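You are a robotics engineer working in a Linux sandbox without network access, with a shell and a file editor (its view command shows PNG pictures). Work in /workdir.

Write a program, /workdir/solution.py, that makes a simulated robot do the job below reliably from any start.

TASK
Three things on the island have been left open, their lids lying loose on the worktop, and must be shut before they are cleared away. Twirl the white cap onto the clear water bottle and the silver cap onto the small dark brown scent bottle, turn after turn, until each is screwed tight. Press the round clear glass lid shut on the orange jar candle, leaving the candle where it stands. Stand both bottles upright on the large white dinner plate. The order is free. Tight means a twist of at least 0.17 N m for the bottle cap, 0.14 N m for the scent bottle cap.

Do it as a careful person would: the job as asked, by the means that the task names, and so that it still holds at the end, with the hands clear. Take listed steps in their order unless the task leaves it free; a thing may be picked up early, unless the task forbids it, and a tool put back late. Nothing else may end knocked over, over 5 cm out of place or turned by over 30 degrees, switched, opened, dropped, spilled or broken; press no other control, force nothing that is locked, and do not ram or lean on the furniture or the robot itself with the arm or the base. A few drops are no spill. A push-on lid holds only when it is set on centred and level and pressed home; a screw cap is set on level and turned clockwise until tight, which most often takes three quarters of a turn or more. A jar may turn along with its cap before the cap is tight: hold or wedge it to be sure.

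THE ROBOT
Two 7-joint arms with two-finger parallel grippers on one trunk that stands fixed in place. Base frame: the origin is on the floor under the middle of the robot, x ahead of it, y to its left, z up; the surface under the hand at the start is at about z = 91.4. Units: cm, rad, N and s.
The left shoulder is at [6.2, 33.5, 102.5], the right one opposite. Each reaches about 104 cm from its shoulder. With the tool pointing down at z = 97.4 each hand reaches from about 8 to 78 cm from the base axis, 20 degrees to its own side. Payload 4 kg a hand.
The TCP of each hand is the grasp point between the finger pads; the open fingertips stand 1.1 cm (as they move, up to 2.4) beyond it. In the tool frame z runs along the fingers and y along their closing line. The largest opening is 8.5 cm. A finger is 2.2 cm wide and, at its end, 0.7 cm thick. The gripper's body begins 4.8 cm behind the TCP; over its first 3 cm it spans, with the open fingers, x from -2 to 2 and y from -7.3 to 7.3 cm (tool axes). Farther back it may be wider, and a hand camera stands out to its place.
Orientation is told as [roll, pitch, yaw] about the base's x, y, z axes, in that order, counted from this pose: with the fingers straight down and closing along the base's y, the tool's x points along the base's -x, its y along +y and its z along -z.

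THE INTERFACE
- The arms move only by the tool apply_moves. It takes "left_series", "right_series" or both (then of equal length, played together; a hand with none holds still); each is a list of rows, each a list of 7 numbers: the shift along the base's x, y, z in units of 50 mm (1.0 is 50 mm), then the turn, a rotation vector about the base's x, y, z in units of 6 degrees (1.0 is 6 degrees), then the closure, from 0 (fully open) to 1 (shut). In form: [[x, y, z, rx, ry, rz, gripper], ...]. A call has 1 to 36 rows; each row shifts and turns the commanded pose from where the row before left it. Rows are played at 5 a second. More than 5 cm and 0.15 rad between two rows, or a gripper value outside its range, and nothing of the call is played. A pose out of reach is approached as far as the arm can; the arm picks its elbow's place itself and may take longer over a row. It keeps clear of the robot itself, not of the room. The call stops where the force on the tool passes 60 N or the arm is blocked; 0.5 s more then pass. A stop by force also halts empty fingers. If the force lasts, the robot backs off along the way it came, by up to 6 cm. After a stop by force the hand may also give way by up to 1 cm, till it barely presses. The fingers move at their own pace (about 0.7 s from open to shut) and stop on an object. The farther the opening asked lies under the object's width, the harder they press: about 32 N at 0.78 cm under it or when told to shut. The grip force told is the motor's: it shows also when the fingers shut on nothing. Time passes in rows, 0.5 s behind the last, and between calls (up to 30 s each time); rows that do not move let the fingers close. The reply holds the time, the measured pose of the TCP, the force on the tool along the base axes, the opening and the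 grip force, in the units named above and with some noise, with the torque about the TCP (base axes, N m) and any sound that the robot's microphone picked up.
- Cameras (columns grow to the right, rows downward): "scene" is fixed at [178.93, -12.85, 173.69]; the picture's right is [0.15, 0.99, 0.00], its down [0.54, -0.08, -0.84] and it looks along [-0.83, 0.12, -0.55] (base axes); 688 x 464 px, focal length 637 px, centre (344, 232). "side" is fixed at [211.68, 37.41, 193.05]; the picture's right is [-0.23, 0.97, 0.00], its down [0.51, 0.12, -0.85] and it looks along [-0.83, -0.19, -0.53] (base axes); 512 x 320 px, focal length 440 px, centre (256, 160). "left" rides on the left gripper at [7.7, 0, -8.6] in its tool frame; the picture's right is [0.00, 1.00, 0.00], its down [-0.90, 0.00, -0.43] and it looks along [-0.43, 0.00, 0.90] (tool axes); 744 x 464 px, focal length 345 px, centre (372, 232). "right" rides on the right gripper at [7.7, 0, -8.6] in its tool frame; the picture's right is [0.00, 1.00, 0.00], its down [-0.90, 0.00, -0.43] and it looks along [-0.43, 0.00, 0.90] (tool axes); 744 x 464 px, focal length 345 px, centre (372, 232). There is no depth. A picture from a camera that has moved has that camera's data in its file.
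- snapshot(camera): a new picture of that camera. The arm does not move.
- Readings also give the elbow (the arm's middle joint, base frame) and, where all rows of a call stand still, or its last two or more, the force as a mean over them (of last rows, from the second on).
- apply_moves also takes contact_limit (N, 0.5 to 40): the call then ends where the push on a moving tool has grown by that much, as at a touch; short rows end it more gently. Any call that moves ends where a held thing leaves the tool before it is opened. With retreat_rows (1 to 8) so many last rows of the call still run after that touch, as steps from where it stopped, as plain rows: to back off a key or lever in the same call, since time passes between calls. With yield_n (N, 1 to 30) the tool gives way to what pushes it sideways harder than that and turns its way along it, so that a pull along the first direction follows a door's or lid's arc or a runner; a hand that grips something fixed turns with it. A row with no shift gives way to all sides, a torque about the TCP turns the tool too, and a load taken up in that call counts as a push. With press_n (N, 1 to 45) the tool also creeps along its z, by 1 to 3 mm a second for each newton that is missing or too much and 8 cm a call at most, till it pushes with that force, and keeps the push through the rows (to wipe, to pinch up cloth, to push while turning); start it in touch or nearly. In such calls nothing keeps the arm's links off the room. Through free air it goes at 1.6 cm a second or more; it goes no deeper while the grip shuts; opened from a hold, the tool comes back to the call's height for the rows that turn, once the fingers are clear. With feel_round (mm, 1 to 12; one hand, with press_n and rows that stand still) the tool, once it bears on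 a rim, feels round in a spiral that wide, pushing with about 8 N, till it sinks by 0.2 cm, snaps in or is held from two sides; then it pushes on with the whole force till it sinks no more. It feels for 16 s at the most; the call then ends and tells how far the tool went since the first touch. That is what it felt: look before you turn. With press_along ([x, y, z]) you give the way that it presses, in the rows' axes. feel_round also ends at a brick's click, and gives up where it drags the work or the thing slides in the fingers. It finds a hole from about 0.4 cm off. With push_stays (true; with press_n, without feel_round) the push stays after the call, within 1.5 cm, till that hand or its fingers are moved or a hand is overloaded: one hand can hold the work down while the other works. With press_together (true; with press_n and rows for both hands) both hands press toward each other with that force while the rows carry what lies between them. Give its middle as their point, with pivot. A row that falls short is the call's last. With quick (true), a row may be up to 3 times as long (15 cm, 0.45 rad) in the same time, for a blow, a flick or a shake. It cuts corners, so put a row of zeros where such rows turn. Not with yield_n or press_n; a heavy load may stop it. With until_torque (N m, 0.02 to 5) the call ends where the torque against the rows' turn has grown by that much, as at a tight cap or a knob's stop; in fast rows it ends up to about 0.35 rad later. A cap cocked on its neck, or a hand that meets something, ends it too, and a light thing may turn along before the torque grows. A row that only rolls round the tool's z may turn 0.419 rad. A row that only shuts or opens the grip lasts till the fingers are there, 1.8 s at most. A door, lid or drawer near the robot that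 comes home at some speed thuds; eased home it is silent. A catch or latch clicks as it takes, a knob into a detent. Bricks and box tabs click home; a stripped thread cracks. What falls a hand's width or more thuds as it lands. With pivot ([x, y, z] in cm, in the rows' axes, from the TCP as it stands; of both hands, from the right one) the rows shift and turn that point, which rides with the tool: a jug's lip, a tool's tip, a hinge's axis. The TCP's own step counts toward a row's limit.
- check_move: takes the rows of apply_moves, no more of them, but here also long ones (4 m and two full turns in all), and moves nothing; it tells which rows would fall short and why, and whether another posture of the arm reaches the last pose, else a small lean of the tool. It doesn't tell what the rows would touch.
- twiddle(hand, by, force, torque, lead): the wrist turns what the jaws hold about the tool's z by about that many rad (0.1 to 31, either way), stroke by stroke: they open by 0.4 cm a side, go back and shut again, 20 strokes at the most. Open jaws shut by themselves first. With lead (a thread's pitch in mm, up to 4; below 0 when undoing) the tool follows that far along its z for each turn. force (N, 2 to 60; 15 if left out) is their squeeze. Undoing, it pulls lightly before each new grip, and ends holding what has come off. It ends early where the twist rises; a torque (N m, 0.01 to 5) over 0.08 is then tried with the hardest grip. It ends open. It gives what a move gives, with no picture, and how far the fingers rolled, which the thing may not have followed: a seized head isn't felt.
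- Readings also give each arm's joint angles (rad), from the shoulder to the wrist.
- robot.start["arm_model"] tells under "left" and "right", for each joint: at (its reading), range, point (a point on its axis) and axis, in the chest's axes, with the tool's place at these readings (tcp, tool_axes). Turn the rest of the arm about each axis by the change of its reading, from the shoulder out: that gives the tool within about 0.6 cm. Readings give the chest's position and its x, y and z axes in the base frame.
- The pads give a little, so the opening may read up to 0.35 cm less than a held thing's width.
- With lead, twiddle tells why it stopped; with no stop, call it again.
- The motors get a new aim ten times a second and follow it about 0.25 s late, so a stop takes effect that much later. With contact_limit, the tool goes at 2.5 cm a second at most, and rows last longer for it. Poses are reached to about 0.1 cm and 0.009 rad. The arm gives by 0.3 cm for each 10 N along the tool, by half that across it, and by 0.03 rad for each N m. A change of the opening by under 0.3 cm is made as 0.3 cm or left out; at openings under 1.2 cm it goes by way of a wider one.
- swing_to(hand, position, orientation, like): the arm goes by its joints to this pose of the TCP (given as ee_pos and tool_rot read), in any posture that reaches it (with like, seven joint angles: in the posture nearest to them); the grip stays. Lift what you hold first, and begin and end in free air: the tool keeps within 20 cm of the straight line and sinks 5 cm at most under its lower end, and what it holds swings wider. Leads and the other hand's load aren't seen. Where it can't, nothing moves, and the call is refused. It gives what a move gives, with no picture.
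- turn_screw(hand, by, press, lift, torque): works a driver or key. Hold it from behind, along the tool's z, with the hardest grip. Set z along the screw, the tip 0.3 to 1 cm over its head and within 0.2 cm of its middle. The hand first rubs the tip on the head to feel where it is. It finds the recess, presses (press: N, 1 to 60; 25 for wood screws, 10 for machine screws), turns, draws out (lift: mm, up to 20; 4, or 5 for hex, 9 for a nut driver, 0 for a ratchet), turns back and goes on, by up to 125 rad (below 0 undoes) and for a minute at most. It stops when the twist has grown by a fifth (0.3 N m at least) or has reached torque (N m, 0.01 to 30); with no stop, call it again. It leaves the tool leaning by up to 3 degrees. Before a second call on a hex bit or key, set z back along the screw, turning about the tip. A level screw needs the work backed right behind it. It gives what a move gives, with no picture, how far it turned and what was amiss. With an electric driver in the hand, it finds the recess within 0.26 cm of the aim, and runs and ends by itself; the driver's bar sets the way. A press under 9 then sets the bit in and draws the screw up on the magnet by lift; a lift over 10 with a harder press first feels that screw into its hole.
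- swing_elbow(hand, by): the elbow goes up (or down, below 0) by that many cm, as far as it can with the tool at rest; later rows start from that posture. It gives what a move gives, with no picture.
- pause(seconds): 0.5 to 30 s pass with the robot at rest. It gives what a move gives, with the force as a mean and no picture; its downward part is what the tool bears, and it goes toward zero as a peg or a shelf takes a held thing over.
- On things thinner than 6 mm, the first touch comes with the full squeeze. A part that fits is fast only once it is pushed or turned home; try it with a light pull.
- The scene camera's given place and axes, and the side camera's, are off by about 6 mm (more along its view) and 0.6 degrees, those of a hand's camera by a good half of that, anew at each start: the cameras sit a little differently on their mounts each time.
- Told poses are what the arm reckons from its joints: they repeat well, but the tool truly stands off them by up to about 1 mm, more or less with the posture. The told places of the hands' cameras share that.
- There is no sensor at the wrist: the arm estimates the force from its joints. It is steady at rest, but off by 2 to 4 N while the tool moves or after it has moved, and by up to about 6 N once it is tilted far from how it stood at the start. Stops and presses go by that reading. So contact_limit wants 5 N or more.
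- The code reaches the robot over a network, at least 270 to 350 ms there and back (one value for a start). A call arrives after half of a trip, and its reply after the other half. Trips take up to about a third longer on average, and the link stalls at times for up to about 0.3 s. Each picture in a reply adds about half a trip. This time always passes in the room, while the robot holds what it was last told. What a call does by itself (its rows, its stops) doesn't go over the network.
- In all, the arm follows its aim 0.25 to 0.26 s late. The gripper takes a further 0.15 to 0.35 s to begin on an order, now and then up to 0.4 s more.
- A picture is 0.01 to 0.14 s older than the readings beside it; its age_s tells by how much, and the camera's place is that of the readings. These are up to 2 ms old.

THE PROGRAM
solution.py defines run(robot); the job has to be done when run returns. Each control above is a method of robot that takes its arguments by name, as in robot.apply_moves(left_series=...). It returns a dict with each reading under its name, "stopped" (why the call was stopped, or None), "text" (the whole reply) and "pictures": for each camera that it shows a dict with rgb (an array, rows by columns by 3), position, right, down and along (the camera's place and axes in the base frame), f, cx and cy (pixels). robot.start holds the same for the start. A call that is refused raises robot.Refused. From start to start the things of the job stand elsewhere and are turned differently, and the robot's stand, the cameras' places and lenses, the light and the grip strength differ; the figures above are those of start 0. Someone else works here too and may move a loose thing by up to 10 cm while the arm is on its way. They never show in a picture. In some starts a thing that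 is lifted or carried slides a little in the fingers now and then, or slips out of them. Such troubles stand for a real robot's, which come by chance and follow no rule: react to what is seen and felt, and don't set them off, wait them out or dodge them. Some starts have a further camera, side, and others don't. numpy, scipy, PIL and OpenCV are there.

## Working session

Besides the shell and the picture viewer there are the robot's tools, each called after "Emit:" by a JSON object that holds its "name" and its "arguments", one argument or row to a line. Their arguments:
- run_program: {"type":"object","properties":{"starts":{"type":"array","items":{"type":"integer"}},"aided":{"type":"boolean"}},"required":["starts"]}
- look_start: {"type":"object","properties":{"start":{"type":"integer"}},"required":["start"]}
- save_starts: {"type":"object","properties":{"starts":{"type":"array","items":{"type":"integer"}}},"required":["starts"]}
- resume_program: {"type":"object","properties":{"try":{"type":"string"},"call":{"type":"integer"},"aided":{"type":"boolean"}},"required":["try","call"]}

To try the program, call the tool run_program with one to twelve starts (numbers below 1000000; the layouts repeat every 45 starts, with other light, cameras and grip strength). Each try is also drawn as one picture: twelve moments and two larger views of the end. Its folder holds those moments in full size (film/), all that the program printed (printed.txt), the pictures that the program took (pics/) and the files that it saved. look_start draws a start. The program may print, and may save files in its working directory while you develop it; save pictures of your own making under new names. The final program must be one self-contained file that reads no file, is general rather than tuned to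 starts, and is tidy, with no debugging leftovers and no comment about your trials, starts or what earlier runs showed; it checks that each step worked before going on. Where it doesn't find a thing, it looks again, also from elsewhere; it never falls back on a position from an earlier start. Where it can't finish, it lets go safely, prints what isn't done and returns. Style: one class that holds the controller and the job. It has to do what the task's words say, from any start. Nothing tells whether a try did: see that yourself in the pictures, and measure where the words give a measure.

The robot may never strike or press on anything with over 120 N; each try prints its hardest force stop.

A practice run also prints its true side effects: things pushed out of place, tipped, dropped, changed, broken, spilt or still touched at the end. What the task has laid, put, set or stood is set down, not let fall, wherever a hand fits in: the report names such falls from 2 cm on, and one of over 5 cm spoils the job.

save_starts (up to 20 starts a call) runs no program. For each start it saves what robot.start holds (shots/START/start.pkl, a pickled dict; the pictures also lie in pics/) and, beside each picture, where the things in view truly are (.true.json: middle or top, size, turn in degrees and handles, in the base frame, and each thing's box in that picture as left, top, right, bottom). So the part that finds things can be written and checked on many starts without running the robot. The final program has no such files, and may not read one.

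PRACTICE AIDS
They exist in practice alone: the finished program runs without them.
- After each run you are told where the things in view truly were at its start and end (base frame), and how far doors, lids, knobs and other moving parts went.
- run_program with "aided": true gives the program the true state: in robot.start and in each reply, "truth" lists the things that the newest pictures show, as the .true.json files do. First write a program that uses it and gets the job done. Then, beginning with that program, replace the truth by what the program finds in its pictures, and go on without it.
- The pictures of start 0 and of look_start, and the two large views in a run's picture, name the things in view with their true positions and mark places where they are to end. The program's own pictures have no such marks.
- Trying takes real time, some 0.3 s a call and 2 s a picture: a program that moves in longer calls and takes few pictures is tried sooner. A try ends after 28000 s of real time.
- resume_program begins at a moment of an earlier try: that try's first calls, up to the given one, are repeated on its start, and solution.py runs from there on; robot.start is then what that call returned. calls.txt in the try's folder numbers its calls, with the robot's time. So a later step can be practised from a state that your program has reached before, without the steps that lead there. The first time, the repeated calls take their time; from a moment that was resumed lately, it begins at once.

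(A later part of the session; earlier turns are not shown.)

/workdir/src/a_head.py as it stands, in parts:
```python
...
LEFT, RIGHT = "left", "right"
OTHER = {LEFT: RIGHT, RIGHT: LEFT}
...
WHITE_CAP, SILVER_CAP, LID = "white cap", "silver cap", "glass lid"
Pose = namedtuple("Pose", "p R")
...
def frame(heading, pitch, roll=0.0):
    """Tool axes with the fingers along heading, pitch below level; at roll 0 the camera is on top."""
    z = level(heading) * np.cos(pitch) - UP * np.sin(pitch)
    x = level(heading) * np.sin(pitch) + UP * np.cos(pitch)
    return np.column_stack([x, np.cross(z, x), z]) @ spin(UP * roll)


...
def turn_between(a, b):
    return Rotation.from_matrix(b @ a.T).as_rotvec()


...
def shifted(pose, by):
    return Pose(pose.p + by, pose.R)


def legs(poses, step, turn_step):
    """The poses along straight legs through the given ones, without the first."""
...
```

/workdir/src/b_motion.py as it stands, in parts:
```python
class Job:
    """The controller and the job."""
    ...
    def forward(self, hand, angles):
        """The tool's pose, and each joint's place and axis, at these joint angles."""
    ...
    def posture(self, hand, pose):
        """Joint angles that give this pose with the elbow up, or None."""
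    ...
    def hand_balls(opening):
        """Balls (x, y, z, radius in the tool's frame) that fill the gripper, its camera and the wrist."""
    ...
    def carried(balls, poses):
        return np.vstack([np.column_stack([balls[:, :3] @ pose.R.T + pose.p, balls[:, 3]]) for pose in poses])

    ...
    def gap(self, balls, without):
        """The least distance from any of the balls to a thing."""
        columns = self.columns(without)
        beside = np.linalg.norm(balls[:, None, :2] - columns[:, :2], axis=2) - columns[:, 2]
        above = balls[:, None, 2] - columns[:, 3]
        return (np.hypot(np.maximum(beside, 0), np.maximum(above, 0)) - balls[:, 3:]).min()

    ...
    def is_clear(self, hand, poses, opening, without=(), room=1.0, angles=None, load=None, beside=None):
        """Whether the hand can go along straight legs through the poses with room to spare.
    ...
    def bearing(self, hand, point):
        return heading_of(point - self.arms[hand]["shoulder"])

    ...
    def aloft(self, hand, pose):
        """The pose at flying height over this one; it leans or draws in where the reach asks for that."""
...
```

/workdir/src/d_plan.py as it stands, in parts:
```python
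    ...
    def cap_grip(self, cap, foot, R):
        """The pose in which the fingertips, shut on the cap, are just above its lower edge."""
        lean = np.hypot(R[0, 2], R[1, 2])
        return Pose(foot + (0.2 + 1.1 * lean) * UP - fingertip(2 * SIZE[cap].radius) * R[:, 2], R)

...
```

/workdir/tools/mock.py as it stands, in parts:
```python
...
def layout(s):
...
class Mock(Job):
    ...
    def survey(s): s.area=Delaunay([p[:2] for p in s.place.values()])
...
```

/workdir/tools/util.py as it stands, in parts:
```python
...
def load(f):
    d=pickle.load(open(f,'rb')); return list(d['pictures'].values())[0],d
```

```bash
cd /workdir; cat src/e_job.py src/aid.py tools/mock.py
```

```text
    # ---------------------------------------------------------------- taking and setting down

    def check_hold(self, hand, width):
        if abs(self.opening(hand) - width) > 0.45 or self.state[f"{hand}_finger_force"] < 6:
            raise Setback(f"the {hand} hand does not hold the {self.held[hand]} as it should")

    def take_bottle(self, hand, name, way, width):
        """Come in from the side, looking on the way, and shut the jaws on a bottle."""
        self.set_jaws(hand, FULL_OPENING)
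        self.fly(hand, way[0])
        self.confirm(hand, name)
        self.go(hand, way[1])
        self.confirm(hand, name)
        heading = heading_of(way[2].R[:, 2])
        if name == SCENT:
            heading += wrap(self.yaw - heading, np.pi / 2)
        grip = self.side_grip(name, self.place[name], heading)
        self.go(hand, shifted(grip, way[1].p - way[2].p), grip, pace=1.5)
        self.settle(hand, grip, 0.1)
        self.held[hand] = name
        self.set_jaws(hand, width - 0.8)
        self.check_hold(hand, width)

    def carry_bottle(self, hand, name, way, width):
        """Carry the held bottle along these legs and stand it on what is under their end."""
        turn = heading_of(way[-1].R[:, 2]) - heading_of(self.pose(hand).R[:, 2])
        self.go(hand, *way, pace=1.6)
        self.check_hold(hand, width)
        self.place[name] = self.pose(hand).p - BOTTLES[name].grip_height * UP
        if name == SCENT:
            self.yaw += turn
        self.note(hand, name)
        if not self.lower(hand, 4.5):
            raise Setback(f"the {name} found nothing to stand on")
        on_plate = apart(self.place[name], self.place[PLATE]) < 8
        self.place[name][2] = WORKTOP + PLATE_FLOOR * on_plate

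    def leave_bottle(self, hand, name):
        grip = self.pose(hand)
        opening = min(self.opening(hand) + 2.0, FULL_OPENING)
        self.set_jaws(hand, opening)
        self.held[hand] = None
        way = self.plan_approach(hand, name, grip, opening, 0.2)
        self.go(hand, way[1] if way else shifted(grip, 12 * UP), pace=1.5)
        self.rise(hand)

    def take_cap(self, hand, cap, way):
        width = 2 * SIZE[cap].radius
        self.set_jaws(hand, width + 1.8)
        self.fly(hand, way[0])
        self.confirm(hand, cap)
        self.go(hand, way[1])
        self.confirm(hand, cap)
        grip = self.cap_grip(cap, self.place[cap], way[2].R)
        self.go(hand, shifted(grip, way[1].p - way[2].p), shifted(grip, 0.3 * UP), pace=1.0)
        self.settle(hand, grip)
        self.held[hand] = cap
        self.set_jaws(hand, width - 0.45)
        self.check_hold(hand, width)
        self.note(hand, cap)

    def put_cap_down(self, hand, cap):
        self.lower(hand, 3.0)
        self.set_jaws(hand, self.opening(hand) + 1.5)
        self.held[hand] = None
        now = self.pose(hand)
        self.place[cap] = np.array([*(now.p + fingertip(2 * SIZE[cap].radius) * now.R[:, 2])[:2], WORKTOP])
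        self.go(hand, shifted(now, -3.5 * now.R[:, 2]), pace=1.0)
        self.rise(hand)

    def free_cap(self, cap):
        """Take a cap that no upright hand can get at with a leaning one, and lay it where one can."""
        for hand in sorted(OTHER, key=lambda hand: apart(self.arms[hand]["shoulder"], self.place[cap])):
            pinch = self.plan_pinch(hand, cap, (90, 72, 55))
            for foot in self.free_spots(cap, 11.0)[:40] if pinch else ():
                with self.supposing(cap, foot):
                    upright = self.plan_pinch(hand, cap)
                grip = pinch[-1]
                way = upright and self.plan_carry(hand, cap, grip, shifted(grip, foot - self.place[cap] + 2 * UP),
                                                  3.0, self.load_balls(cap, self.place[cap], grip))
                if way:
                    self.park(OTHER[hand])
                    self.take_cap(hand, cap, pinch)
                    self.go(hand, *way, pace=2.0)
                    self.put_cap_down(hand, cap)
                    return
        raise Setback(f"no hand can get at the {cap}")

    # ---------------------------------------------------------------- the bottles

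    def plan_capping(self, name):
        """The holding hand, its way to the bottle, the bottle's width and the legs to where it is capped."""
        cap = BOTTLES[name].cap
        for capper in sorted(OTHER, key=lambda hand: apart(self.arms[hand]["shoulder"], self.place[cap])):
            with self.supposing(name, self.place[PLATE]):
                if not self.plan_pinch(capper, cap):
                    continue
            for way, width in itertools.islice(self.plan_grips(OTHER[capper], name), 2):
                carry = self.plan_station(OTHER[capper], name, way[-1], width)
                if carry is not None:
                    return OTHER[capper], way, width, carry
        return None

    def set_cap_on(self, hand, name, holder):
        """Fetch the cap and bring it down over the neck of the held bottle."""
        bottle = BOTTLES[name]
        width = 2 * SIZE[bottle.cap].radius
        arm = self.body(holder, self.angles(holder), self.opening(holder))
        pinch = self.plan_pinch(hand, bottle.cap, beside=arm)
        if not pinch:
            raise Setback(f"the {hand} hand cannot get at the {bottle.cap}")
        self.take_cap(hand, bottle.cap, pinch)
        grip = self.pose(hand)
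        on = self.twirl_pose(hand, name, self.place[name] + SIZE[name].height * UP)
        watch = shifted(on, 4.0 * UP - 3.0 * on.R[:, 0])
        way = self.plan_carry(hand, bottle.cap, grip, watch, width,
                              self.load_balls(bottle.cap, self.place[bottle.cap], grip), self.angles(hand), arm[:10])
        if not way:
            raise Setback(f"the {bottle.cap} has no clear way to its bottle")
        self.go(hand, *way, pace=2.5)
        self.check_hold(hand, width)
        neck, offset = self.find_neck(hand, name)
        on = Pose(neck - on.R @ offset, on.R)
        self.go(hand, shifted(on, 1.5 * UP), pace=1.0)
        self.settle(hand, shifted(on, 0.4 * UP))
        self.note(hand, bottle.cap, name)
        self.lower(hand, 0.4 + bottle.seat + 0.6)
        print("sunk", on.p - self.pose(hand).p)
        if on.p[2] - self.pose(hand).p[2] < bottle.seat / 2:
            self.call("apply_moves", **{f"{hand}_series": [[0.0] * 6 + [self.closure[hand]]] * 3}, press_n=8,
                      feel_round=3)
            print("sunk", on.p - self.pose(hand).p)
        self.note(hand, bottle.cap, name)
        if not bottle.seat / 2 < on.p[2] - self.pose(hand).p[2] < bottle.seat + 0.5:
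            raise Setback(f"the {bottle.cap} does not go over the neck")

    def twirl(self, hand, name):
        bottle = BOTTLES[name]
        reply = self.call("twiddle", hand=hand, by=14.0, force=15, torque=bottle.tight + 0.15, lead=bottle.lead)
        self.closure[hand] = 1 - self.opening(hand) / FULL_OPENING
        self.held[hand] = None
        self.note(hand, bottle.cap, name)
        if "torque asked" not in (reply["stopped"] or ""):
            raise Setback(f"the {bottle.cap} did not come tight")
        self.shut.add(name)
        del self.place[bottle.cap]
        self.go(hand, shifted(self.pose(hand), 4 * UP), pace=1.0)

    def cap_bottle(self, name, holder, way, width, carry):
        capper = OTHER[holder]
        self.park(capper)
        self.take_bottle(holder, name, way, width)
        if carry:
            self.carry_bottle(holder, name, carry, width)
            self.set_jaws(holder, min(width + 0.8, FULL_OPENING))
            self.settle(holder, self.side_grip(name, self.place[name], heading_of(carry[-1].R[:, 2])), 0.1)
            self.set_jaws(holder, width - 0.8)
            self.check_hold(holder, width)
        self.note(holder, name)
        self.set_cap_on(capper, name, holder)
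        self.twirl(capper, name)
        self.park(capper)
        self.bring_to_plate(holder, name, width)

    def bring_to_plate(self, hand, name, width):
        """Stand the held bottle on the plate, or else where the other hand can take it there."""
        grip, angles = self.pose(hand), self.angles(hand)
        way = self.plan_plating(hand, name, grip, width, angles)
        reaches = way is not None
        if not reaches:
            way = self.plan_handover(hand, name, grip, width, angles)
            if way is None:
                raise Setback(f"the {name} has no way to the plate")
        if way:
            self.carry_bottle(hand, name, way, width)
        self.leave_bottle(hand, name)
        self.note(hand, name)
        if reaches:
            self.plated.add(name)

    def plate_bottle(self, name):
        """Take a shut bottle that stands on the worktop to the plate, or toward it."""
        for plan in (self.plan_plating, self.plan_handover):
            for hand in OTHER:
                for way, width in itertools.islice(self.plan_grips(hand, name), 2):
                    if plan(hand, name, way[-1], width):
                        self.park(OTHER[hand])
                        self.take_bottle(hand, name, way, width)
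                        self.bring_to_plate(hand, name, width)
                        return
        raise Setback(f"no hand can bring the {name} to the plate")

    # ---------------------------------------------------------------- the candle

    def set_lid_on(self):
        for hand in sorted(OTHER, key=lambda hand: apart(self.arms[hand]["shoulder"], self.place[LID])):
            plan = self.plan_lid(hand)
            if plan:
                break
        else:
            raise Setback("no hand can bring the lid to the candle")
        heading, roll, way = plan
        self.park(OTHER[hand])
        self.inspect(hand, CANDLE)
        self.inspect(hand, LID)
        self.set_jaws(hand, SCOOP_OPENING)
        scoop = self.scoop_legs(self.place[LID], heading, roll)
        self.fly(hand, self.aloft(hand, scoop[0]))
        self.go(hand, scoop[0])
        self.confirm(hand, LID)
        _, before, under, tipped = self.scoop_legs(self.place[LID], heading, roll)
        self.go(hand, shifted(before, 0.4 * UP), pace=1.0)
        self.settle(hand, before, 0.06)
        self.go(hand, under, tipped, pace=0.4)
        self.held[hand] = LID
        self.set_jaws(hand, 0.0)
        self.check_hold(hand, 1.05)
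        self.note(hand, LID)
        self.go(hand, way[0], pace=0.7)
        self.note(hand, LID)
        self.go(hand, *way[1:], pace=2.0)
        self.check_hold(hand, 1.05)
        mouth = self.confirm(hand, CANDLE) + SIZE[CANDLE].height * UP
        R = way[-1].R
        over = Pose(mouth + 1.8 * UP - R @ self.lid_in_hand(hand), R)
        self.settle(hand, over)
        self.note(hand, LID, CANDLE)
        self.lower(hand, 1.8)
        self.note(hand, LID, CANDLE)
        on = self.pose(hand)
        self.closure[hand] = 1 - 1.7 / FULL_OPENING
        self.go(hand, shifted(on, 0.3 * UP))
        self.set_jaws(hand, 1.7)
        self.held[hand] = None
        out = shifted(on, 0.3 * UP - 3.0 * R[:, 2])
        self.go(hand, out, pace=0.3)
        self.note(hand, LID, CANDLE)
        self.go(hand, shifted(out, 6 * UP))
        self.place[LID] = mouth - PLUG_HEIGHT * UP

    def press_lid(self):
        for hand in sorted(OTHER, key=lambda hand: apart(self.arms[hand]["shoulder"], self.place[CANDLE])):
            way = self.plan_press(hand)
            if way:
                break
        else:
            raise Setback("no hand reaches the lid on the candle")
        self.park(OTHER[hand])
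        self.fly(hand, way[0])
        self.go(hand, way[1])
        self.note(hand, LID, CANDLE)
        self.set_jaws(hand, 0.0)
        self.go(hand, shifted(way[2], 1.5 * UP), pace=1.5)
        self.lower(hand, 2.2)
        print("touch", self.pose(hand).p - way[2].p)
        for force in (10, 15, 20, 25, 30, 35):
            reply = self.call("apply_moves", **{f"{hand}_series": [[0.0] * 6 + [1.0]] * 6}, press_n=force,
                              press_along=[0, 0, -1])
            if "snap" in reply["text"]:
                self.shut.add(CANDLE)
                break
        self.go(hand, way[1], pace=1.5)
        self.note(hand, LID, CANDLE)
        if CANDLE not in self.shut:
            raise Setback("the lid did not snap home")

    # ---------------------------------------------------------------- the job

    def next_step(self):
        """Do one step of what is left."""
        waiting = [name for name in BOTTLES if name in self.shut and name not in self.plated]
        if waiting:
            return self.plate_bottle(waiting[0])
        opened = [name for name in BOTTLES if name not in self.shut]
        for name in opened:
            plan = self.plan_capping(name)
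            if plan:
                return self.cap_bottle(name, *plan)
        if opened:
            return self.free_cap(BOTTLES[opened[0]].cap)
        if apart(self.place[LID], self.place[CANDLE]) > 3:
            return self.set_lid_on()
        return self.press_lid()

    def run(self):
        self.survey()
        for _ in range(12):
            if len(self.shut) == 3 and len(self.plated) == 2:
                break
            self.next_step()
        for hand in OTHER:
            self.rise(hand)


import pickle, time
TRUE = {"water bottle": WATER, "room scent bottle": SCENT, "jar candle": CANDLE, "dinner plate": PLATE,
        "bottle cap": WHITE_CAP, "scent bottle cap": SILVER_CAP, "candle lid": LID}


class Logged(Job):
    count = 0

    def call(self, control, **arguments):
        t = time.time()
        try:
            r = super().call(control, **arguments)
        except Setback as e:
            print("   REFUSED", control, e); raise
        hand = arguments.get("hand") or next(k for k in arguments if "series" in k).split("_")[0]
        extra = [x for x in r["text"].split("\n") if not x.startswith(("left_", "right_", "chest", "clock", "left joints", "right joints"))]
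        opts = {k: v for k, v in arguments.items() if "series" not in k and k not in ("hand", "position", "orientation", "like")}
        self.count += 1
        print("  #%d t=%.0f %s %s %s p=%s w=%.2f gf=%.0f F=%s Tz=%.2f q=%s %s (%.0fs)" % (
            self.count, r["clock"], control, hand[0], opts or "", r[hand + "_ee_pos"], r[hand + "_opening"], r[hand + "_finger_force"],
            r[hand + "_ft_force"], r[hand + "_ft_torque"][2], np.round(r[hand + "_joint angles"], 1).tolist(),
            "; ".join(extra).replace("; the commanded pose now lies on the row's line, as far along as the tool got", "").replace("the force on the tool changed by as much as was asked", "touch"), time.time() - t))
        return r

    def shot(self, camera, tag):
        r = self.robot.snapshot(camera=camera)
        self.count += 1
        pic = r["pictures"][camera]
        truth = {TRUE[t["name"]]: t for t in r.get("truth", []) if t["name"] in TRUE}
        state = {k: v for k, v in self.state.items() if k not in ("pictures", "truth", "arm_model", "text")}
        small = dict(pic, rgb=cv2.imencode(".png", pic["rgb"])[1])
        pickle.dump({"pic": small, "truth": truth, "state": state, "camera": camera, "tag": tag, "held": dict(self.held)},
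                    open("s_%03d_%s_%s.pkl" % (self.count, camera, tag.replace(" ", "-")), "wb"))
        return pic, truth


def true_foot(t):
    return np.array([*t["centre"][:2], t["foot_top_z"][0]])


class Aided(Logged):
    def take_truth(self, truth):
        for name, t in truth.items():
            if name in self.held.values() or any(BOTTLES[b].cap == name for b in self.shut if b in BOTTLES):
                continue
            foot = true_foot(t)
            if name in self.place and apart(foot, self.place[name]) > 0.5:
                print("MOVED", name, self.place[name].round(1), foot, "tilt", t["tilt"], "t", self.state["clock"])
            self.place[name] = foot
            if name == SCENT:
                self.yaw = np.radians(t["yaw"])

    def survey(self):
        self.take_truth({TRUE[t["name"]]: t for t in self.robot.start["truth"] if t["name"] in TRUE})
        for hand in OTHER:
            side = np.sign(self.arms[hand]["shoulder"][1])
            for i, (x, y, z, heading, pitch) in enumerate([(42, 20, 134, -12, 60), (66, 14, 130, -15, 42)]):
                pose = Pose(np.array([x, side * y, z], float), frame(side * np.radians(heading), np.radians(pitch)))
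                self.go(hand, pose) if i else self.fly(hand, pose)
                self.take_truth(self.shot(hand, "survey")[1])
            self.park(hand)
        for camera in ("scene", "side"):
            if camera in self.robot.start["pictures"]:
                self.take_truth(self.shot(camera, "survey")[1])
        self.area = Delaunay([p[:2] for p in self.place.values()])
        print({k: v.round(1).tolist() for k, v in self.place.items()})

    def confirm(self, hand, name):
        before = self.place[name]
        self.take_truth(self.shot(hand, "confirm " + name)[1])
        if apart(before, self.place[name]) > 1.5:
            raise Setback(f"the {name} has moved")
        return self.place[name]

    def inspect(self, hand, name):
        target = self.place[name] + SIZE[name].height * UP
        bearing = self.bearing(hand, target)
        for pitch in np.radians((55, 40, 25, 10)):
            R = frame(bearing, pitch)
            pose = Pose(target - R @ [-3.0, 0, 14.0], R)
            if pose.p[2] < WORKTOP + 17:
                pose = shifted(pose, (WORKTOP + 17 - pose.p[2]) * UP)
            way = [self.aloft(hand, pose), pose]
            if self.posture(hand, pose) is not None and self.is_clear(hand, way, FULL_OPENING, room=2.0):
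                self.set_jaws(hand, FULL_OPENING)
                self.fly(hand, way[0])
                self.go(hand, pose)
                return self.confirm(hand, name)

    def note(self, hand, *names):
        truth = self.shot(hand, "note " + names[0])[1]
        pose = self.pose(hand)
        for name in names:
            if name in truth:
                t = truth[name]
                print("   true", name, t["centre"], "yaw", t["yaw"], "tilt", t["tilt"], t["foot_top_z"], "in tool", ((np.array(t["centre"]) - pose.p) @ pose.R).round(2))
        self.truth = truth

    def find_neck(self, hand, name):
        cap = BOTTLES[name].cap
        self.note(hand, name, cap)
        pose = self.pose(hand)
        return true_foot(self.truth[name]) * [1, 1, 0] + (WORKTOP + SIZE[name].height) * UP, (true_foot(self.truth[cap]) - pose.p) @ pose.R

    def lid_in_hand(self, hand):
        self.note(hand, LID)
        pose = self.pose(hand)
        return (np.array(self.truth[LID]["centre"]) - pose.p) @ pose.R

    def next_step(self):
        try:
            super().next_step()
        except Setback as e:
            print("SETBACK", e)
            for c in ("scene", LEFT, RIGHT):
                print({k: (t["centre"], t["tilt"]) for k, t in self.shot(c, "setback")[1].items()})
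            if "has moved" not in str(e) or any(self.held.values()):
                raise
            for hand in OTHER:
                self.rise(hand)


def run(robot):
    try:
        Aided(robot).run()
    except Setback as e:
        print("GAVE UP", e)
import sys,pickle,json,glob,time,io,contextlib
src=''.join(open('src/'+f).read() for f in sys.argv[1].split(','))
exec(src)
TRUE = {"water bottle": WATER, "room scent bottle": SCENT, "jar candle": CANDLE, "dinner plate": PLATE,
        "bottle cap": WHITE_CAP, "scent bottle cap": SILVER_CAP, "candle lid": LID}
class Rb:
    class Refused(Exception): pass
    def __init__(s,st): s.start=st
def layout(s):
    T={}
    for f in glob.glob(f'shots/{s}/pics/*.true.json'):
        for t in json.load(open(f))['things']: T[TRUE[t['name']]]=t
    P={k:np.array([*t['centre'][:2],WORKTOP]) for k,t in T.items()}
    if WHITE_CAP not in P: P[WHITE_CAP]=P[SILVER_CAP]-[0,40,0]
    lids=json.load(open('tools/lids.json')) if glob.glob('tools/lids.json') else {}
    P[LID]=np.array([*lids.get(str(s%45),(70,-30)),WORKTOP],float)
    return P,np.radians(T[SCENT]['yaw'])
class Mock(Job):
    def setq(s,h,q):
        p=s.forward(h,q)[0]
        s.state[h+'_joint angles']=q; s.state[h+'_ee_pos']=p.p
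        s.state[h+'_tool_rot']=Rotation.from_matrix(p.R@TOOL_DOWN@spin([1e-6,1e-6,0])).as_euler('xyz')
    def call(s,control,**k):
        s.state=dict(s.state,stopped=None,text='snap')
        if control=='swing_to':
            h=k['hand']; goal=Pose(np.array(k['position']),Rotation.from_euler('xyz',k['orientation']).as_matrix()@TOOL_DOWN)
            q=s.follow(h,np.array(k['like']),goal)[0]
            if q is None: q=np.array(k['like'])
            low=min(s.forward(h,x)[0].p[2] for x in np.linspace(s.angles(h),q,20))
            if low<FLIGHT_Z-5: s.log.append('dip%.0f'%low)
            s.setq(h,q)
        elif control=='twiddle': s.state['stopped']='torque asked'
        else:
            h=LEFT if 'left_series' in k else RIGHT
            p=s.pose(h); q=s.angles(h); rows=k[h+'_series']
            if 'contact_limit' in k: rows=rows[:max(1,len(rows)-3 if len(rows)<14 else 10)]; s.state['stopped']='force'
            for r in rows:
                p=Pose(p.p+np.array(r[:3])*5,spin(np.radians(np.array(r[3:6])*6))@p.R)
                q2=s.follow(h,q,p)[0]
                if q2 is None: s.log.append('LIMIT %s %s'%(h,q.round(1))); q2=s.posture(h,p); q2=q if q2 is None else q2
                q=q2
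            s.setq(h,q); s.state[h+'_opening']=(1-r[6])*FULL_OPENING+0.6*(s.held[h] is not None); s.state[h+'_finger_force']=20
        return s.state
    def check_hold(s,*a): pass
    def survey(s): s.area=Delaunay([p[:2] for p in s.place.values()])
    def confirm(s,h,n): return s.place[n]
    def inspect(s,h,n): pass
    def note(s,*a): pass
    def find_neck(s,h,n): return s.place[n]+SIZE[n].height*UP,np.array([0,0,2.57])
    def lid_in_hand(s,h): return np.array([0,0,6.55])
    def take_bottle(s,h,n,way,w):
        s.log.append('%s:%s(%.0f,w%.0f)'%(h[0],n[0],np.degrees(wrap(heading_of(way[-1].R[:,2])-s.bearing(h,s.place[n]))),w)); super().take_bottle(h,n,way,w)
    def carry_bottle(s,h,n,way,w):
        s.log.append('>(%.0f,%.0f)h%.0f'%(*way[-1].p[:2],way[0].p[2]-s.pose(h).p[2])); super().carry_bottle(h,n,way,w)
    def free_cap(s,c): s.log.append('FREE'); super().free_cap(c)
    def set_lid_on(s): s.log.append('lid'); super().set_lid_on()
rng=np.random.default_rng(int(sys.argv[5]) if len(sys.argv)>5 else 0)
for s in range(int(sys.argv[2]),int(sys.argv[3])):
    st=pickle.load(open(f'shots/{s}/start.pkl','rb'))
    j=Mock(Rb(st)); j.place,j.yaw=layout(s); j.log=[]
    if len(sys.argv)>4 and float(sys.argv[4])>0:
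        for _ in range(100):
            n=rng.choice(list(j.place)); p=j.place[n]+float(sys.argv[4])*level(rng.uniform(0,6.3))
            if n in (CANDLE,PLATE) and apart(p,(0,0))>apart(j.place[n],(0,0)): continue
            if p[0]>22 and all(apart(p,q)>SIZE[n].radius+SIZE[m].radius+1 for m,q in j.place.items() if m!=n): j.place[n]=p; j.log.append('[%s %s]'%(n,p[:2].round())); break
    t=time.time()
    try:
        with contextlib.redirect_stdout(io.StringIO()): j.run()
    except Setback as e: j.log.append('FAIL '+str(e))
    if len(j.shut)<3 or len(j.plated)<2: j.log.append('NOTDONE')
    print(s,'%.1fs'%(time.time()-t),' '.join(j.log)[:300],flush=True)
```

```bash
cd /workdir; cat tools/summ.py; python3 tools/summ.py | head -50; cat tools/util.py tools/grid.py tools/pr.sh; cat shots/0/pics/*scene*.true.json | head -c 2500
```

```text
import json,pickle,glob,os
import numpy as np
names=["water bottle","bottle cap","room scent bottle","scent bottle cap","jar candle","dinner plate"]
alln=set()
for s in range(60):
    T={}
    for f in glob.glob(f'shots/{s}/pics/*.true.json'):
        for t in json.load(open(f))['things']:
            T[t['name']]=t; alln.add(t['name'])
    d=pickle.load(open(f'shots/{s}/start.pkl','rb'))
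    print(s,' | '.join((f"{T[n]['centre'][0]:5.1f},{T[n]['centre'][1]:5.1f},{T[n]['yaw']:4.0f}" if n in T else '      none      ') for n in names), T['water bottle']['foot_top_z'], list(d['pictures'].keys())[3:], d['left_ee_pos'], d['pictures']['scene']['position'])
print(alln)
0  70.4, -1.1, 117 |  61.8,-30.0, -90 |  67.2, 14.8, -81 |  61.8, 10.0, -90 |  67.3,-15.9, 164 |  94.8, 24.8,-100 [91.4, 109.7] ['side'] [33.51, 17.08, 120.82] [178.93 -12.85 173.69]
1  38.6,-21.1, 159 |  24.6,-25.0, -90 |  28.1, 23.3,  45 |  24.6, 15.0, -90 |  44.6,  6.9, 172 |  67.0, 17.5,  -4 [91.4, 109.7] ['side'] [35.07, 13.53, 123.57] [ 91.13  37.17 179.34]
2  44.6,-24.2, 163 |  32.2,-25.0, -90 |  48.3, 20.2, -73 |  32.2, 15.0, -90 |  58.9,-20.8, -75 |  74.8,  3.9,-166 [91.4, 109.7] ['side'] [35.89, 11.34, 120.8] [142.98  47.81 183.35]
3  45.0,-18.1, -88 |  39.5,-25.0, -90 |  67.0, -6.4,   4 |  39.5, 15.0, -90 |  57.8,-25.8, 136 |  71.1, 28.8,-154 [91.4, 109.7] ['side'] [35.59, 12.2, 120.8] [ 87.11 145.4  194.83]
4  45.1, -8.6,-107 |  48.1,-20.0, -90 |  40.5, 11.1,-109 |  48.1, 20.0, -90 |  94.7,-14.0, -10 |  79.0, 12.9,-110 [91.4, 109.7] ['side'] [36.19, 10.25, 120.78] [151.96 -35.32 193.84]
5  52.1, -9.6,  48 |  47.0,-27.1, -90 |  40.0,  5.9,-139 |  47.0, 12.9, -90 |  78.3, -4.9, 128 |  68.1, 31.9,  83 [91.4, 109.7] ['side'] [33.13, 17.76, 120.82] [ 105.55 -108.65  208.67]
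6  49.5,-10.1,  29 |  47.2,-25.0, -90 |  54.9, 20.1,-124 |  47.2, 15.0, -90 |  64.9,-22.3, 163 |  96.4, 23.6, 173 [91.4, 109.7] ['side'] [35.76, 11.69, 120.82] [104.55 -66.22 159.78]
7  52.3,-31.8,-103 |  34.3,-25.0, -90 |  39.3, 25.7,-119 |  34.3, 15.0, -90 |  61.3, -8.5,  39 |  72.0, 22.0, 149 [91.4, 109.7] ['side'] [34.39, 15.21, 123.32] [124.44 -74.1  177.96]
8  56.8,-38.4, -10 |  36.8,-30.0, -90 |  38.9,-13.0, -70 |  36.8, 10.0, -90 |  54.5, -6.8, 171 |  84.9, 24.2, -87 [91.4, 109.7] ['side'] [36.22, 10.17, 120.79] [122.48  35.7  167.28]
9  48.7,-30.8,  69 |  43.6,-20.0, -90 |  49.9,  0.7,-135 |  43.6, 20.0, -90 |  58.5,-15.4, -58 |  81.7, 25.5, 138 [91.4, 109.7] ['side'] [35.34, 12.91, 120.79] [123.57 -47.6  162.47]
10  75.2,  9.4,  99 |  55.7,-20.0, -90 |  47.1, 23.7, 174 |  55.7, 20.0, -90 | 101.6, -3.0,  87 |  96.1, 19.8, -88 [91.4, 109.7] ['side'] [31.49, 20.62, 120.83] [ 90.78 -70.79 159.9 ]
11  64.2,-35.2, 107 |  39.3,-30.0, -90 |  53.7, -3.9,-156 |  39.3, 10.0, -90 |  47.8,-16.8,  86 |  87.7,  2.6,  91 [91.4, 109.7] ['side'] [36.57, 8.62, 120.79] [ 60.54 -91.71 165.61]
12  38.0,-29.9, 139 |  40.3,-20.0, -90 |  44.5, -4.8,-159 |  40.3, 20.0, -90 |  62.6, -2.9, 174 |  69.1, 30.8, -81 [91.4, 109.7] ['side'] [34.68, 14.56, 124.27] [ 68.01 -68.07 172.75]
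13  58.1,-15.5, -47 |       none       |  57.6, -5.6,-178 |  60.1,  0.0, -90 |  79.0,-26.3,  96 |  99.6, 12.8,   9 [91.4, 109.7] ['side'] [36.88, 7.34, 120.84] [116.02  24.43 187.8 ]
14  48.2,-15.5, 106 |  44.3,-30.0, -90 |  43.6,  1.6, 153 |  44.3, 10.0, -90 |  95.2,-16.7, -47 |  85.1,  9.4,  21 [91.4, 109.7] ['side'] [35.21, 13.13, 120.81] [101.92 135.42 201.36]
15  49.8,-26.1,  93 |  47.0,-35.5, -90 |  79.2, -2.2,  60 |  47.0,  4.5, -90 |  71.9,-14.4, -18 |  76.7, 22.9, -53 [91.4, 109.7] ['side'] [35.86, 11.42, 120.79] [ 63.51 -46.66 188.85]
16  49.4,-34.0, -77 |  27.4,-25.0, -90 |  37.8,  3.8, 169 |  27.4, 15.0, -90 |  66.3, -7.1,-117 |  55.6, 27.0,  10 [91.4, 109.7] ['side'] [35.29, 13.24, 123.63] [ 71.64  52.17 183.26]
17  41.4,-16.4,  70 |  28.5,-30.0, -90 |  33.8, -4.1, -55 |  28.5, 10.0, -90 |  60.3, -6.8, 161 |  74.9, 21.7,-151 [91.4, 109.7] ['side'] [36.22, 10.2, 120.78] [117.33  46.3  161.3 ]
18  46.4,-19.9, 109 |  60.3,-20.0, -90 |  53.0,  3.6,-129 |  60.3, 20.0, -90 |  90.3,-15.6,   3 |  85.4, 22.2, 105 [91.4, 109.7] ['side'] [36.17, 10.27, 120.8] [142.09 -58.   192.03]
19  69.8, -8.5,-100 |  58.5,-30.0, -90 |  48.7,-13.9, -52 |  58.5, 10.0, -90 |  89.6,-22.9, -82 |  97.9, 22.6, 127 [91.4, 109.7] ['side'] [36.26, 9.83, 120.83] [155.91  79.06 178.22]
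20  58.4, 12.3, 136 |  52.0,-18.9, -90 |  55.5,  0.2,  66 |  52.0, 21.1, -90 |  93.1, -4.4, -59 |  82.6, 27.4, 153 [91.4, 109.7] ['side'] [33.27, 17.42, 120.8] [184.11 -37.75 212.26]
21  61.9,  6.4, -85 |  53.6,-25.0, -90 |  80.2, -4.1, -53 |  53.6, 15.0, -90 |  89.4,-21.9, 118 |  92.9, 25.3, 124 [91.4, 109.7] ['side'] [36.02, 10.84, 120.78] [ 66.68 -63.4  169.78]
22  36.4, -1.0,-166 |  40.1,-30.0, -90 |  38.7, 22.7, 122 |  40.1, 10.0, -90 |  86.3,-12.7, 123 |  65.5, 18.2, -50 [91.4, 109.7] ['side'] [33.57, 17.04, 123.82] [120.62  47.73 157.26]
23  48.6,-25.6,-177 |  56.1,-30.0, -90 |  53.2,  3.1,-160 |  56.1, 10.0, -90 |  98.2,-20.1, 131 |  91.9, 14.6,  74 [91.4, 109.7] ['side'] [35.94, 11.12, 120.78] [123.1  -33.53 181.96]
24  42.5,  4.4,  93 |  42.0,-22.9, -90 |  67.7, 10.2, 137 |  42.0, 17.1, -90 |  62.0, -6.0, -14 |  91.0, 22.3,  73 [91.4, 109.7] ['side'] [35.17, 13.27, 120.8] [ 77.95  72.96 175.19]
25  52.2,-28.2, 175 |  32.6,-30.0, -90 |  33.6,  1.6, 135 |  32.6, 10.0, -90 |  39.1,-16.6, 103 |  68.9, 10.4,  -4 [91.4, 109.7] ['side'] [36.48, 9.09, 120.8] [ 93.65  51.83 160.62]
26  44.1, -3.2,  96 |  47.0,-34.6, -90 |  56.7,  8.3,-100 |  47.0,  5.4, -90 |  83.3,-13.2, -61 |  91.0, 13.7, 145 [91.4, 109.7] ['side'] [36.29, 9.87, 120.8] [145.92  15.3  158.83]
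27  58.0,-13.8,-161 |  55.7,-30.0, -90 |  70.9, -8.9, -29 |  55.7, 10.0, -90 |  93.6, -6.7, 144 |  74.7, 17.3,-175 [91.4, 109.7] ['side'] [35.61, 12.11, 120.85] [ 93.97  65.52 159.06]
28  59.2, -9.5, -97 |  41.7,-30.0, -90 |  41.0,-12.2,   4 |  41.7, 10.0, -90 |  86.0,-16.1,  40 |  80.8, 14.2, -87 [91.4, 109.7] ['side'] [36.6, 8.64, 120.81] [ 47.78  74.57 161.43]
29  55.0,-29.1,-169 |  47.0,-20.8, -90 |  46.2, 26.0,  44 |  47.0, 19.2, -90 |  74.6, -9.9, 174 |  89.7, 21.2, 131 [91.4, 109.7] ['side'] [34.67, 14.63, 120.77] [ 96.9  -93.11 194.23]
30  31.4,-18.3,  83 |  47.4,-25.0, -90 |  48.9, 22.9, 105 |  47.4, 15.0, -90 |  95.5, -5.6, -18 |  92.0, 20.1,-105 [91.4, 109.7] ['side'] [35.84, 11.36, 120.82] [118.29 -14.34 194.63]
31  40.7,-29.7, -87 |  47.0,-30.6, -90 |  36.0,  6.8, 177 |  47.0,  9.4, -90 |  73.4,  0.8,  64 |  71.8, 28.0, 174 [91.4, 109.7] ['side'] [36.42, 9.46, 124.29] [ 79.68 -54.19 180.54]
32  43.4,-14.6, -10 |  50.8,-30.0, -90 |  46.0, -2.7, -70 |  50.8, 10.0, -90 |  99.1,-11.0,-155 |  99.5, 17.1, -83 [91.4, 109.7] ['side'] [36.44, 9.33, 120.81] [153.62  46.81 201.44]
33  48.6,-10.9,-118 |  47.0,-31.6, -90 |  39.6,-19.6, -95 |  47.0,  8.4, -90 |  91.9,-20.4, 115 |  72.0, 15.0,-141 [91.4, 109.7] ['side'] [37.17, 5.61, 120.8] [121.5   33.27 179.94]
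34  44.6,-27.5,  77 |  26.3,-20.0, -90 |  32.0, -6.3,  87 |  26.3, 20.0, -90 |  69.3,  1.6,  -2 |  49.2, 32.1, -87 [91.4, 109.7] ['side'] [36.09, 10.5, 120.77] [ 71.32  59.33 177.83]
35  38.6,-30.7, 173 |  48.2,-30.0, -90 |  35.9,  6.5,  -3 |  48.2, 10.0, -90 |  90.6,-23.3,  70 |  91.9, 20.8, 125 [91.4, 109.7] ['side'] [36.35, 9.68, 120.81] [  98.8  -141.73  209.59]
36  35.6,-13.1,-144 |  39.0,-30.0, -90 |  57.2,  7.0,-107 |  39.0, 10.0, -90 |  84.6, -7.3,  72 |  88.6, 18.2, 166 [91.4, 109.7] ['side'] [34.18, 15.71, 120.8] [129.06 -33.79 167.41]
37  53.1,-26.2, 164 |  61.1,-20.0, -90 |  64.7, 12.3,  -9 |  61.1, 20.0, -90 |  94.5,-20.3, -83 |  94.6, 13.2,-135 [91.4, 109.7] ['side'] [34.61, 14.76, 120.79] [ 77.44 -82.29 161.78]
38  68.1,-20.0,  23 |  52.0,-26.9, -90 |  41.1,  5.8, -32 |  52.0, 13.1, -90 |  89.2, -6.4,-108 |  91.0, 31.6, -25 [91.4, 109.7] ['side'] [35.91, 11.32, 120.79] [128.5   56.98 165.3 ]
39  36.6,-20.2, -80 |  28.5,-25.0, -90 |  36.7, -6.2,  49 |  28.5, 15.0, -90 |  60.1, -1.7, -15 |  59.2, 29.2,-108 [91.4, 109.7] ['side'] [36.52, 8.95, 123.93] [ 70.59  76.97 176.7 ]
40  58.5,-17.6, -42 |  34.1,-30.0, -90 |  60.7, -5.8,  58 |  34.1, 10.0, -90 |  75.4,-16.0, -40 |  65.7, 23.1,  56 [91.4, 109.7] ['side'] [37.0, 6.86, 120.77] [107.01 -43.01 169.35]
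41  36.0,-25.5, -26 |  27.9,-30.0, -90 |  29.7, -3.3, 169 |  27.9, 10.0, -90 |  69.5,-10.1,-138 |  71.0, 20.9,-128 [91.4, 109.7] ['side'] [35.49, 12.52, 120.82] [108.65 -24.92 174.84]
42  40.8,-10.5,  -1 |  48.8,-20.0, -90 |  44.8, 30.8,  65 |  48.8, 20.0, -90 |  96.6, -3.6,  -1 |  70.4, 32.1, -91 [91.4, 109.7] ['side'] [32.91, 18.21, 124.14] [ 72.78 -72.45 214.39]
43  48.0,-17.7, -43 |  38.9,-20.0, -90 |  44.6, 28.2, 160 |  38.9, 20.0, -90 |  61.2,-17.9,-151 |  73.0,  9.3, -54 [91.4, 109.7] ['side'] [36.05, 10.7, 120.79] [ 50.01  71.62 172.14]
44  44.7, -2.4,-109 |  34.2,-20.0, -90 |  50.7, 14.4,  90 |  34.2, 20.0, -90 |  80.0, -5.2,-124 |  81.8, 25.7, 176 [91.4, 109.7] ['side'] [33.5, 17.12, 120.71] [127.45 -28.94 209.6 ]
45  70.4, -1.1, 117 |  61.8,-30.0, -90 |  67.2, 14.8, -81 |  61.8, 10.0, -90 |  67.3,-15.9, 164 |  94.8, 24.8,-100 [91.4, 109.7] ['side'] [34.25, 15.5, 120.78] [ 41.24  50.63 183.87]
46  38.6,-21.1, 159 |  24.6,-25.0, -90 |  28.1, 23.3,  45 |  24.6, 15.0, -90 |  44.6,  6.9, 172 |  67.0, 17.5,  -4 [91.4, 109.7] ['side'] [34.76, 14.34, 120.77] [ 95.42 -38.74 171.66]
47  44.6,-24.2, 163 |  32.2,-25.0, -90 |  48.3, 20.2, -73 |  32.2, 15.0, -90 |  58.9,-20.8, -75 |  74.8,  3.9,-166 [91.4, 109.7] ['side'] [36.65, 8.57, 120.8] [123.07  25.79 160.98]
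48  45.0,-18.1, -88 |  39.5,-25.0, -90 |  67.0, -6.4,   4 |  39.5, 15.0, -90 |  57.8,-25.8, 136 |  71.1, 28.8,-154 [91.4, 109.7] ['side'] [37.0, 7.14, 120.8] [ 93.27  39.73 185.77]
49  45.1, -8.6,-107 |  48.1,-20.0, -90 |  40.5, 11.1,-109 |  48.1, 20.0, -90 |  94.7,-14.0, -10 |  79.0, 12.9,-110 [91.4, 109.7] ['side'] [33.93, 16.24, 120.78] [129.06 -34.62 162.57]
import pickle,cv2,numpy as np,glob
def proj(c,P):
    d=np.asarray(P,float)-c['position']
    z=d@c['along']
    return np.stack([c['cx']+c['f']*(d@c['right'])/z,c['cy']+c['f']*(d@c['down'])/z],-1)
def circ(x,y,z,r,n=90):
    a=np.linspace(0,2*np.pi,n)
    return np.stack([x+r*np.cos(a),y+r*np.sin(a),np.full(n,z)],1)
def load(f):
    d=pickle.load(open(f,'rb')); return list(d['pictures'].values())[0],d
import sys,cv2,numpy as np,glob
# usage: grid.py cols scale files...
n=int(sys.argv[1]); sc=float(sys.argv[2]); ims=[]
for f in sys.argv[3:]:
    im=cv2.imread(f); im=cv2.resize(im,(int(744*sc),int(464*sc)),interpolation=cv2.INTER_AREA)
    cv2.putText(im,f.split('/')[-1],(4,14),0,0.45,(0,255,255),1); ims.append(im)
while len(ims)%n: ims.append(ims[0]*0)
cv2.imwrite('view/a.png',np.vstack([np.hstack(ims[i:i+n]) for i in range(0,len(ims),n)]))
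#!/bin/bash
grep -v "^>> snap" $1/printed.txt | sed -e "s/'size'[^]]*],//g" -e 's/pics \[\] stopped None//' -e 's/; the commanded pose now lies.*got//'| cut -c1-${2:-330}
{"time_s": 0.0, "things": [{"name": "room scent bottle", "centre": [67.2, 14.8, 97.6], "size": [7.2, 4.5, 12.4], "yaw": -81.0, "tilt": 0, "foot_top_z": [91.4, 103.8], "box": [379, 203, 414, 259]}, {"name": "jar candle", "centre": [67.3, -15.9, 97.1], "size": [10.1, 10.0, 11.3], "yaw": 164.0, "tilt": 0, "foot_top_z": [91.4, 102.7], "box": [228, 210, 279, 278]}, {"name": "dinner plate", "centre": [94.8, 24.8, 92.6], "size": [27.0, 26.6, 2.5], "yaw": -100.0, "tilt": 0, "foot_top_z": [91.4, 93.9], "box": [407, 278, 555, 376]}, {"name": "water bottle", "centre": [70.4, -1.1, 100.5], "size": [6.7, 6.5, 18.3], "yaw": 117.0, "tilt": 0, "foot_top_z": [91.4, 109.7], "box": [308, 191, 341, 275]}, {"name": "scent bottle cap", "centre": [61.8, 10.0, 92.2], "size": [2.7, 2.7, 1.6], "yaw": -90.0, "tilt": 0, "foot_top_z": [91.4, 93.0], "box": [363, 232, 375, 244]}, {"name": "bottle cap", "centre": [61.8, -30.0, 92.0], "size": [3.2, 3.1, 1.2], "yaw": -90.0, "tilt": 0, "foot_top_z": [91.4, 92.6], "box": [183, 248, 198, 260]}]}
```

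View /workdir/start0/pics/000_scene.png

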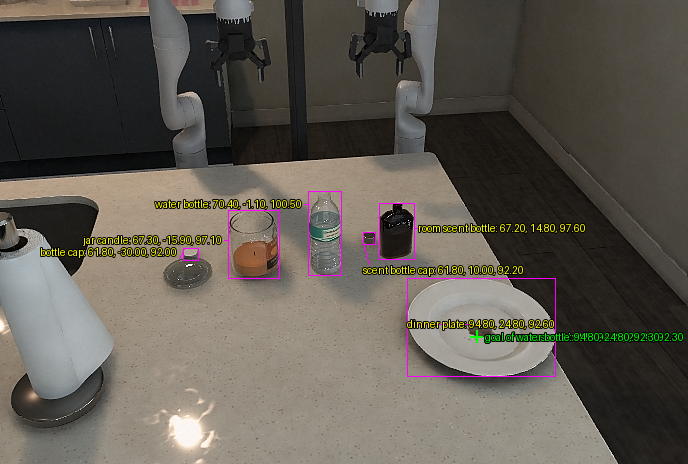

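```bash
cd /workdir; cat > tools/dbg1.py <<'E'
import sys,pickle,time
exec(''.join(open('src/'+f).read() for f in ['a_head.py','b_motion.py','d_plan.py','e_job.py']))
class Rb:
    class Refused(Exception): pass
    def __init__(s,st): s.start=st
st=pickle.load(open('shots/0/start.pkl','rb'))
j=Job(Rb(st))
np.set_printoptions(precision=2,suppress=True,linewidth=150)
for h in OTHER:
    a=j.arms[h]; print(h,a['range'].T,a['lengths'],a['shoulder']); print(a['points']); print(a['axes']); print(a['at'])
    for p,R in [((50,-20,100),frame(0.2,np.pi/2)),((60,0,100),frame(0.2,.2)),((60,0,100),frame(0.5,.5,np.pi/2)),((60,0,110),frame(-0.9,1.2,0))]:
        P=Pose(np.array(p,float),R); q=j.posture(h,P)
        if q is None: print(None); continue
        F=j.forward(h,q)[0]; print(q,F.p-P.p,turn_between(P.R,F.R))
t=time.time()
for i in range(1000): j.forward(h,q)
print(time.time()-t)
t=time.time()
for i in range(1000): j.posture(h,P)
print(time.time()-t)
E
python3 tools/dbg1.py
```

```text
left [[-3.05 -2.2  -3.05  0.03 -3.05 -2.04 -3.05]
 [ 3.05  2.2   3.05  2.53  3.05  2.04  3.05]] [42.08 31.43 30.95] [  6.01  33.02 102.47]
[[  6.01  33.02  89.63]
 [  6.23  33.51 102.47]
 [  7.08  33.83 123.5 ]
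 [  7.34  33.01 144.53]
 [ 24.58  22.32 149.32]
 [ 33.49  17.14 151.76]
 [ 33.49  17.12 135.01]]
[[ 0.    0.   -1.  ]
 [ 0.41  0.91  0.  ]
 [ 0.03 -0.01  1.  ]
 [ 0.5   0.87 -0.  ]
 [ 0.84 -0.49  0.23]
 [ 0.5   0.87 -0.  ]
 [ 0.   -0.   -1.  ]]
[ 0.42  0.03 -0.1   1.31  0.    1.8   2.62]
None
[ 1.01  0.77  0.    1.81 -1.37 -1.21  0.56] [-0.08 -0.08  0.03] [-0. -0. -0.]
[ 0.99  0.77  0.    1.41  1.19  1.23 -0.52] [-0.11 -0.06 -0.02] [ 0. -0. -0.]
[ 0.48  0.54  0.    1.03 -0.16  1.24  0.45] [-0.06 -0.12  0.01] [ 0. -0. -0.]
right [[-3.05 -2.2  -3.05  0.03 -3.05 -2.04 -3.05]
 [ 3.05  2.2   3.05  2.53  3.05  2.04  3.05]] [42.08 31.44 30.95] [  5.99 -32.98 102.47]
[[  5.99 -32.98  89.63]
 [  6.26 -33.44 102.47]
 [  7.48 -33.46 123.48]
 [  8.05 -32.39 144.5 ]
 [ 25.16 -21.48 149.28]
 [ 34.01 -16.19 151.72]
 [ 34.   -16.18 134.97]]
[[ 0.    0.    1.  ]
 [-0.51  0.86  0.  ]
 [-0.04 -0.03 -1.  ]
 [-0.51  0.86  0.  ]
 [-0.84 -0.5  -0.23]
 [-0.51  0.86  0.  ]
 [ 0.    0.    1.  ]]
[ 0.53  0.05 -0.    1.29  0.    1.8   2.6 ]
[ 0.29  0.4   0.    1.51 -0.    1.24 -0.09] [-0.05  0.11 -0.01] [-0.  0. -0.]
[ 0.84  0.66  0.    2.14 -0.71 -1.1   0.23] [-0.08  0.08 -0.  ] [-0.  0. -0.]
[ 0.58  0.44  0.    2.08 -0.17 -0.46 -1.46] [-0.07  0.1  -0.01] [-0.  0. -0.]
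[ 0.73  0.91  0.    0.31  0.39  1.91 -1.49] [-0.08  0.09 -0.03] [-0.  0. -0.]
0.0787205696105957
0.10020208358764648
```

```bash
cd /workdir; cat > tools/dbg1.py <<'E'
import sys,pickle,time
sys.argv=['','a_head.py,b_motion.py,d_plan.py,e_job.py','0','0']
exec(open('tools/mock.py').read())
np.set_printoptions(precision=2,suppress=True,linewidth=150)
st=pickle.load(open('shots/0/start.pkl','rb'))
j=Mock(Rb(st)); j.place,j.yaw=layout(0); j.log=[]; j.survey()
hand=RIGHT; cap=WHITE_CAP; foot=j.place[cap]
for turn in np.radians(range(-160,181,20)):
    grip = j.cap_grip(cap, foot, frame(j.bearing(hand, foot) + turn, np.pi/2, 0))
    ready = shifted(grip, -3.5 * grip.R[:, 2])
    way = [j.aloft(hand, ready), ready, grip]
    w=legs(way,2,.12)
    print(round(np.degrees(turn)),way[0].p,way[0].R[:,2],j.posture(hand,way[0]),j.gap(j.carried(j.hand_balls(5),w),(cap,)),j.is_clear(hand,way,5,(cap,),0.8))
E
python3 tools/dbg1.py
```

```text
-160 [ 61.8 -30.  122.4] [ 0.34  0.02 -0.94] [ 0.05  0.38  0.    0.88  0.    1.54 -2.79] 1.428385642362048 True
-140 [ 61.8 -30.  122.4] [ 0.34  0.02 -0.94] [ 0.05  0.38  0.    0.88  0.    1.54 -2.44] 0.5952063105059051 False
-120 [ 61.8 -30.  122.4] [ 0.34  0.02 -0.94] [ 0.05  0.38  0.    0.88  0.    1.54 -2.09] -0.072174825357878 False
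-100 [ 61.8 -30.  122.4] [ 0.34  0.02 -0.94] [ 0.05  0.38  0.    0.88  0.    1.54 -1.75] -0.4236936932118307 False
-80 [ 61.8 -30.  122.4] [ 0.34  0.02 -0.94] [ 0.05  0.38  0.    0.88 -0.    1.54 -1.4 ] -0.35775007241842394 False
-60 [ 61.8 -30.  122.4] [ 0.34  0.02 -0.94] [ 0.05  0.38  0.    0.88 -0.    1.54 -1.05] 0.10516336916031799 False
-40 [ 61.8 -30.  122.4] [ 0.34  0.02 -0.94] [ 0.05  0.38  0.    0.88 -0.    1.54 -0.7 ] 0.8391812807225683 True
-20 [ 61.8 -30.  122.4] [ 0.34  0.02 -0.94] [ 0.05  0.38  0.    0.88 -0.    1.54 -0.35] 1.694893310445989 True
0 [ 61.8 -30.  122.4] [ 0.34  0.02 -0.94] [ 0.05  0.38  0.    0.88 -0.    1.54  0.  ] 2.2941038647466034 True
20 [ 61.8 -30.  122.4] [ 0.34  0.02 -0.94] [ 0.05  0.38  0.    0.88 -0.    1.54  0.35] 1.428385642362048 True
40 [ 61.8 -30.  122.4] [ 0.34  0.02 -0.94] [ 0.05  0.38  0.    0.88 -0.    1.54  0.7 ] 0.5952063105059051 False
60 [ 61.8 -30.  122.4] [ 0.34  0.02 -0.94] [ 0.05  0.38  0.    0.88 -0.    1.54  1.05] -0.072174825357878 False
80 [ 61.8 -30.  122.4] [ 0.34  0.02 -0.94] [ 0.05  0.38  0.    0.88 -0.    1.54  1.4 ] -0.4236936932118307 False
100 [ 61.8 -30.  122.4] [ 0.34  0.02 -0.94] [0.05 0.38 0.   0.88 0.   1.54 1.75] -0.35775007241842394 False
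120 [ 61.8 -30.  122.4] [ 0.34  0.02 -0.94] [0.05 0.38 0.   0.88 0.   1.54 2.09] 0.10516336916031799 False
140 [ 61.8 -30.  122.4] [ 0.34  0.02 -0.94] [0.05 0.38 0.   0.88 0.   1.54 2.44] 0.8391812807225683 True
160 [ 61.8 -30.  122.4] [ 0.34  0.02 -0.94] [0.05 0.38 0.   0.88 0.   1.54 2.79] 1.694893310445989 True
180 [ 61.8 -30.  122.4] [-0. -0. -1.] None 2.2941038647466034 False
```

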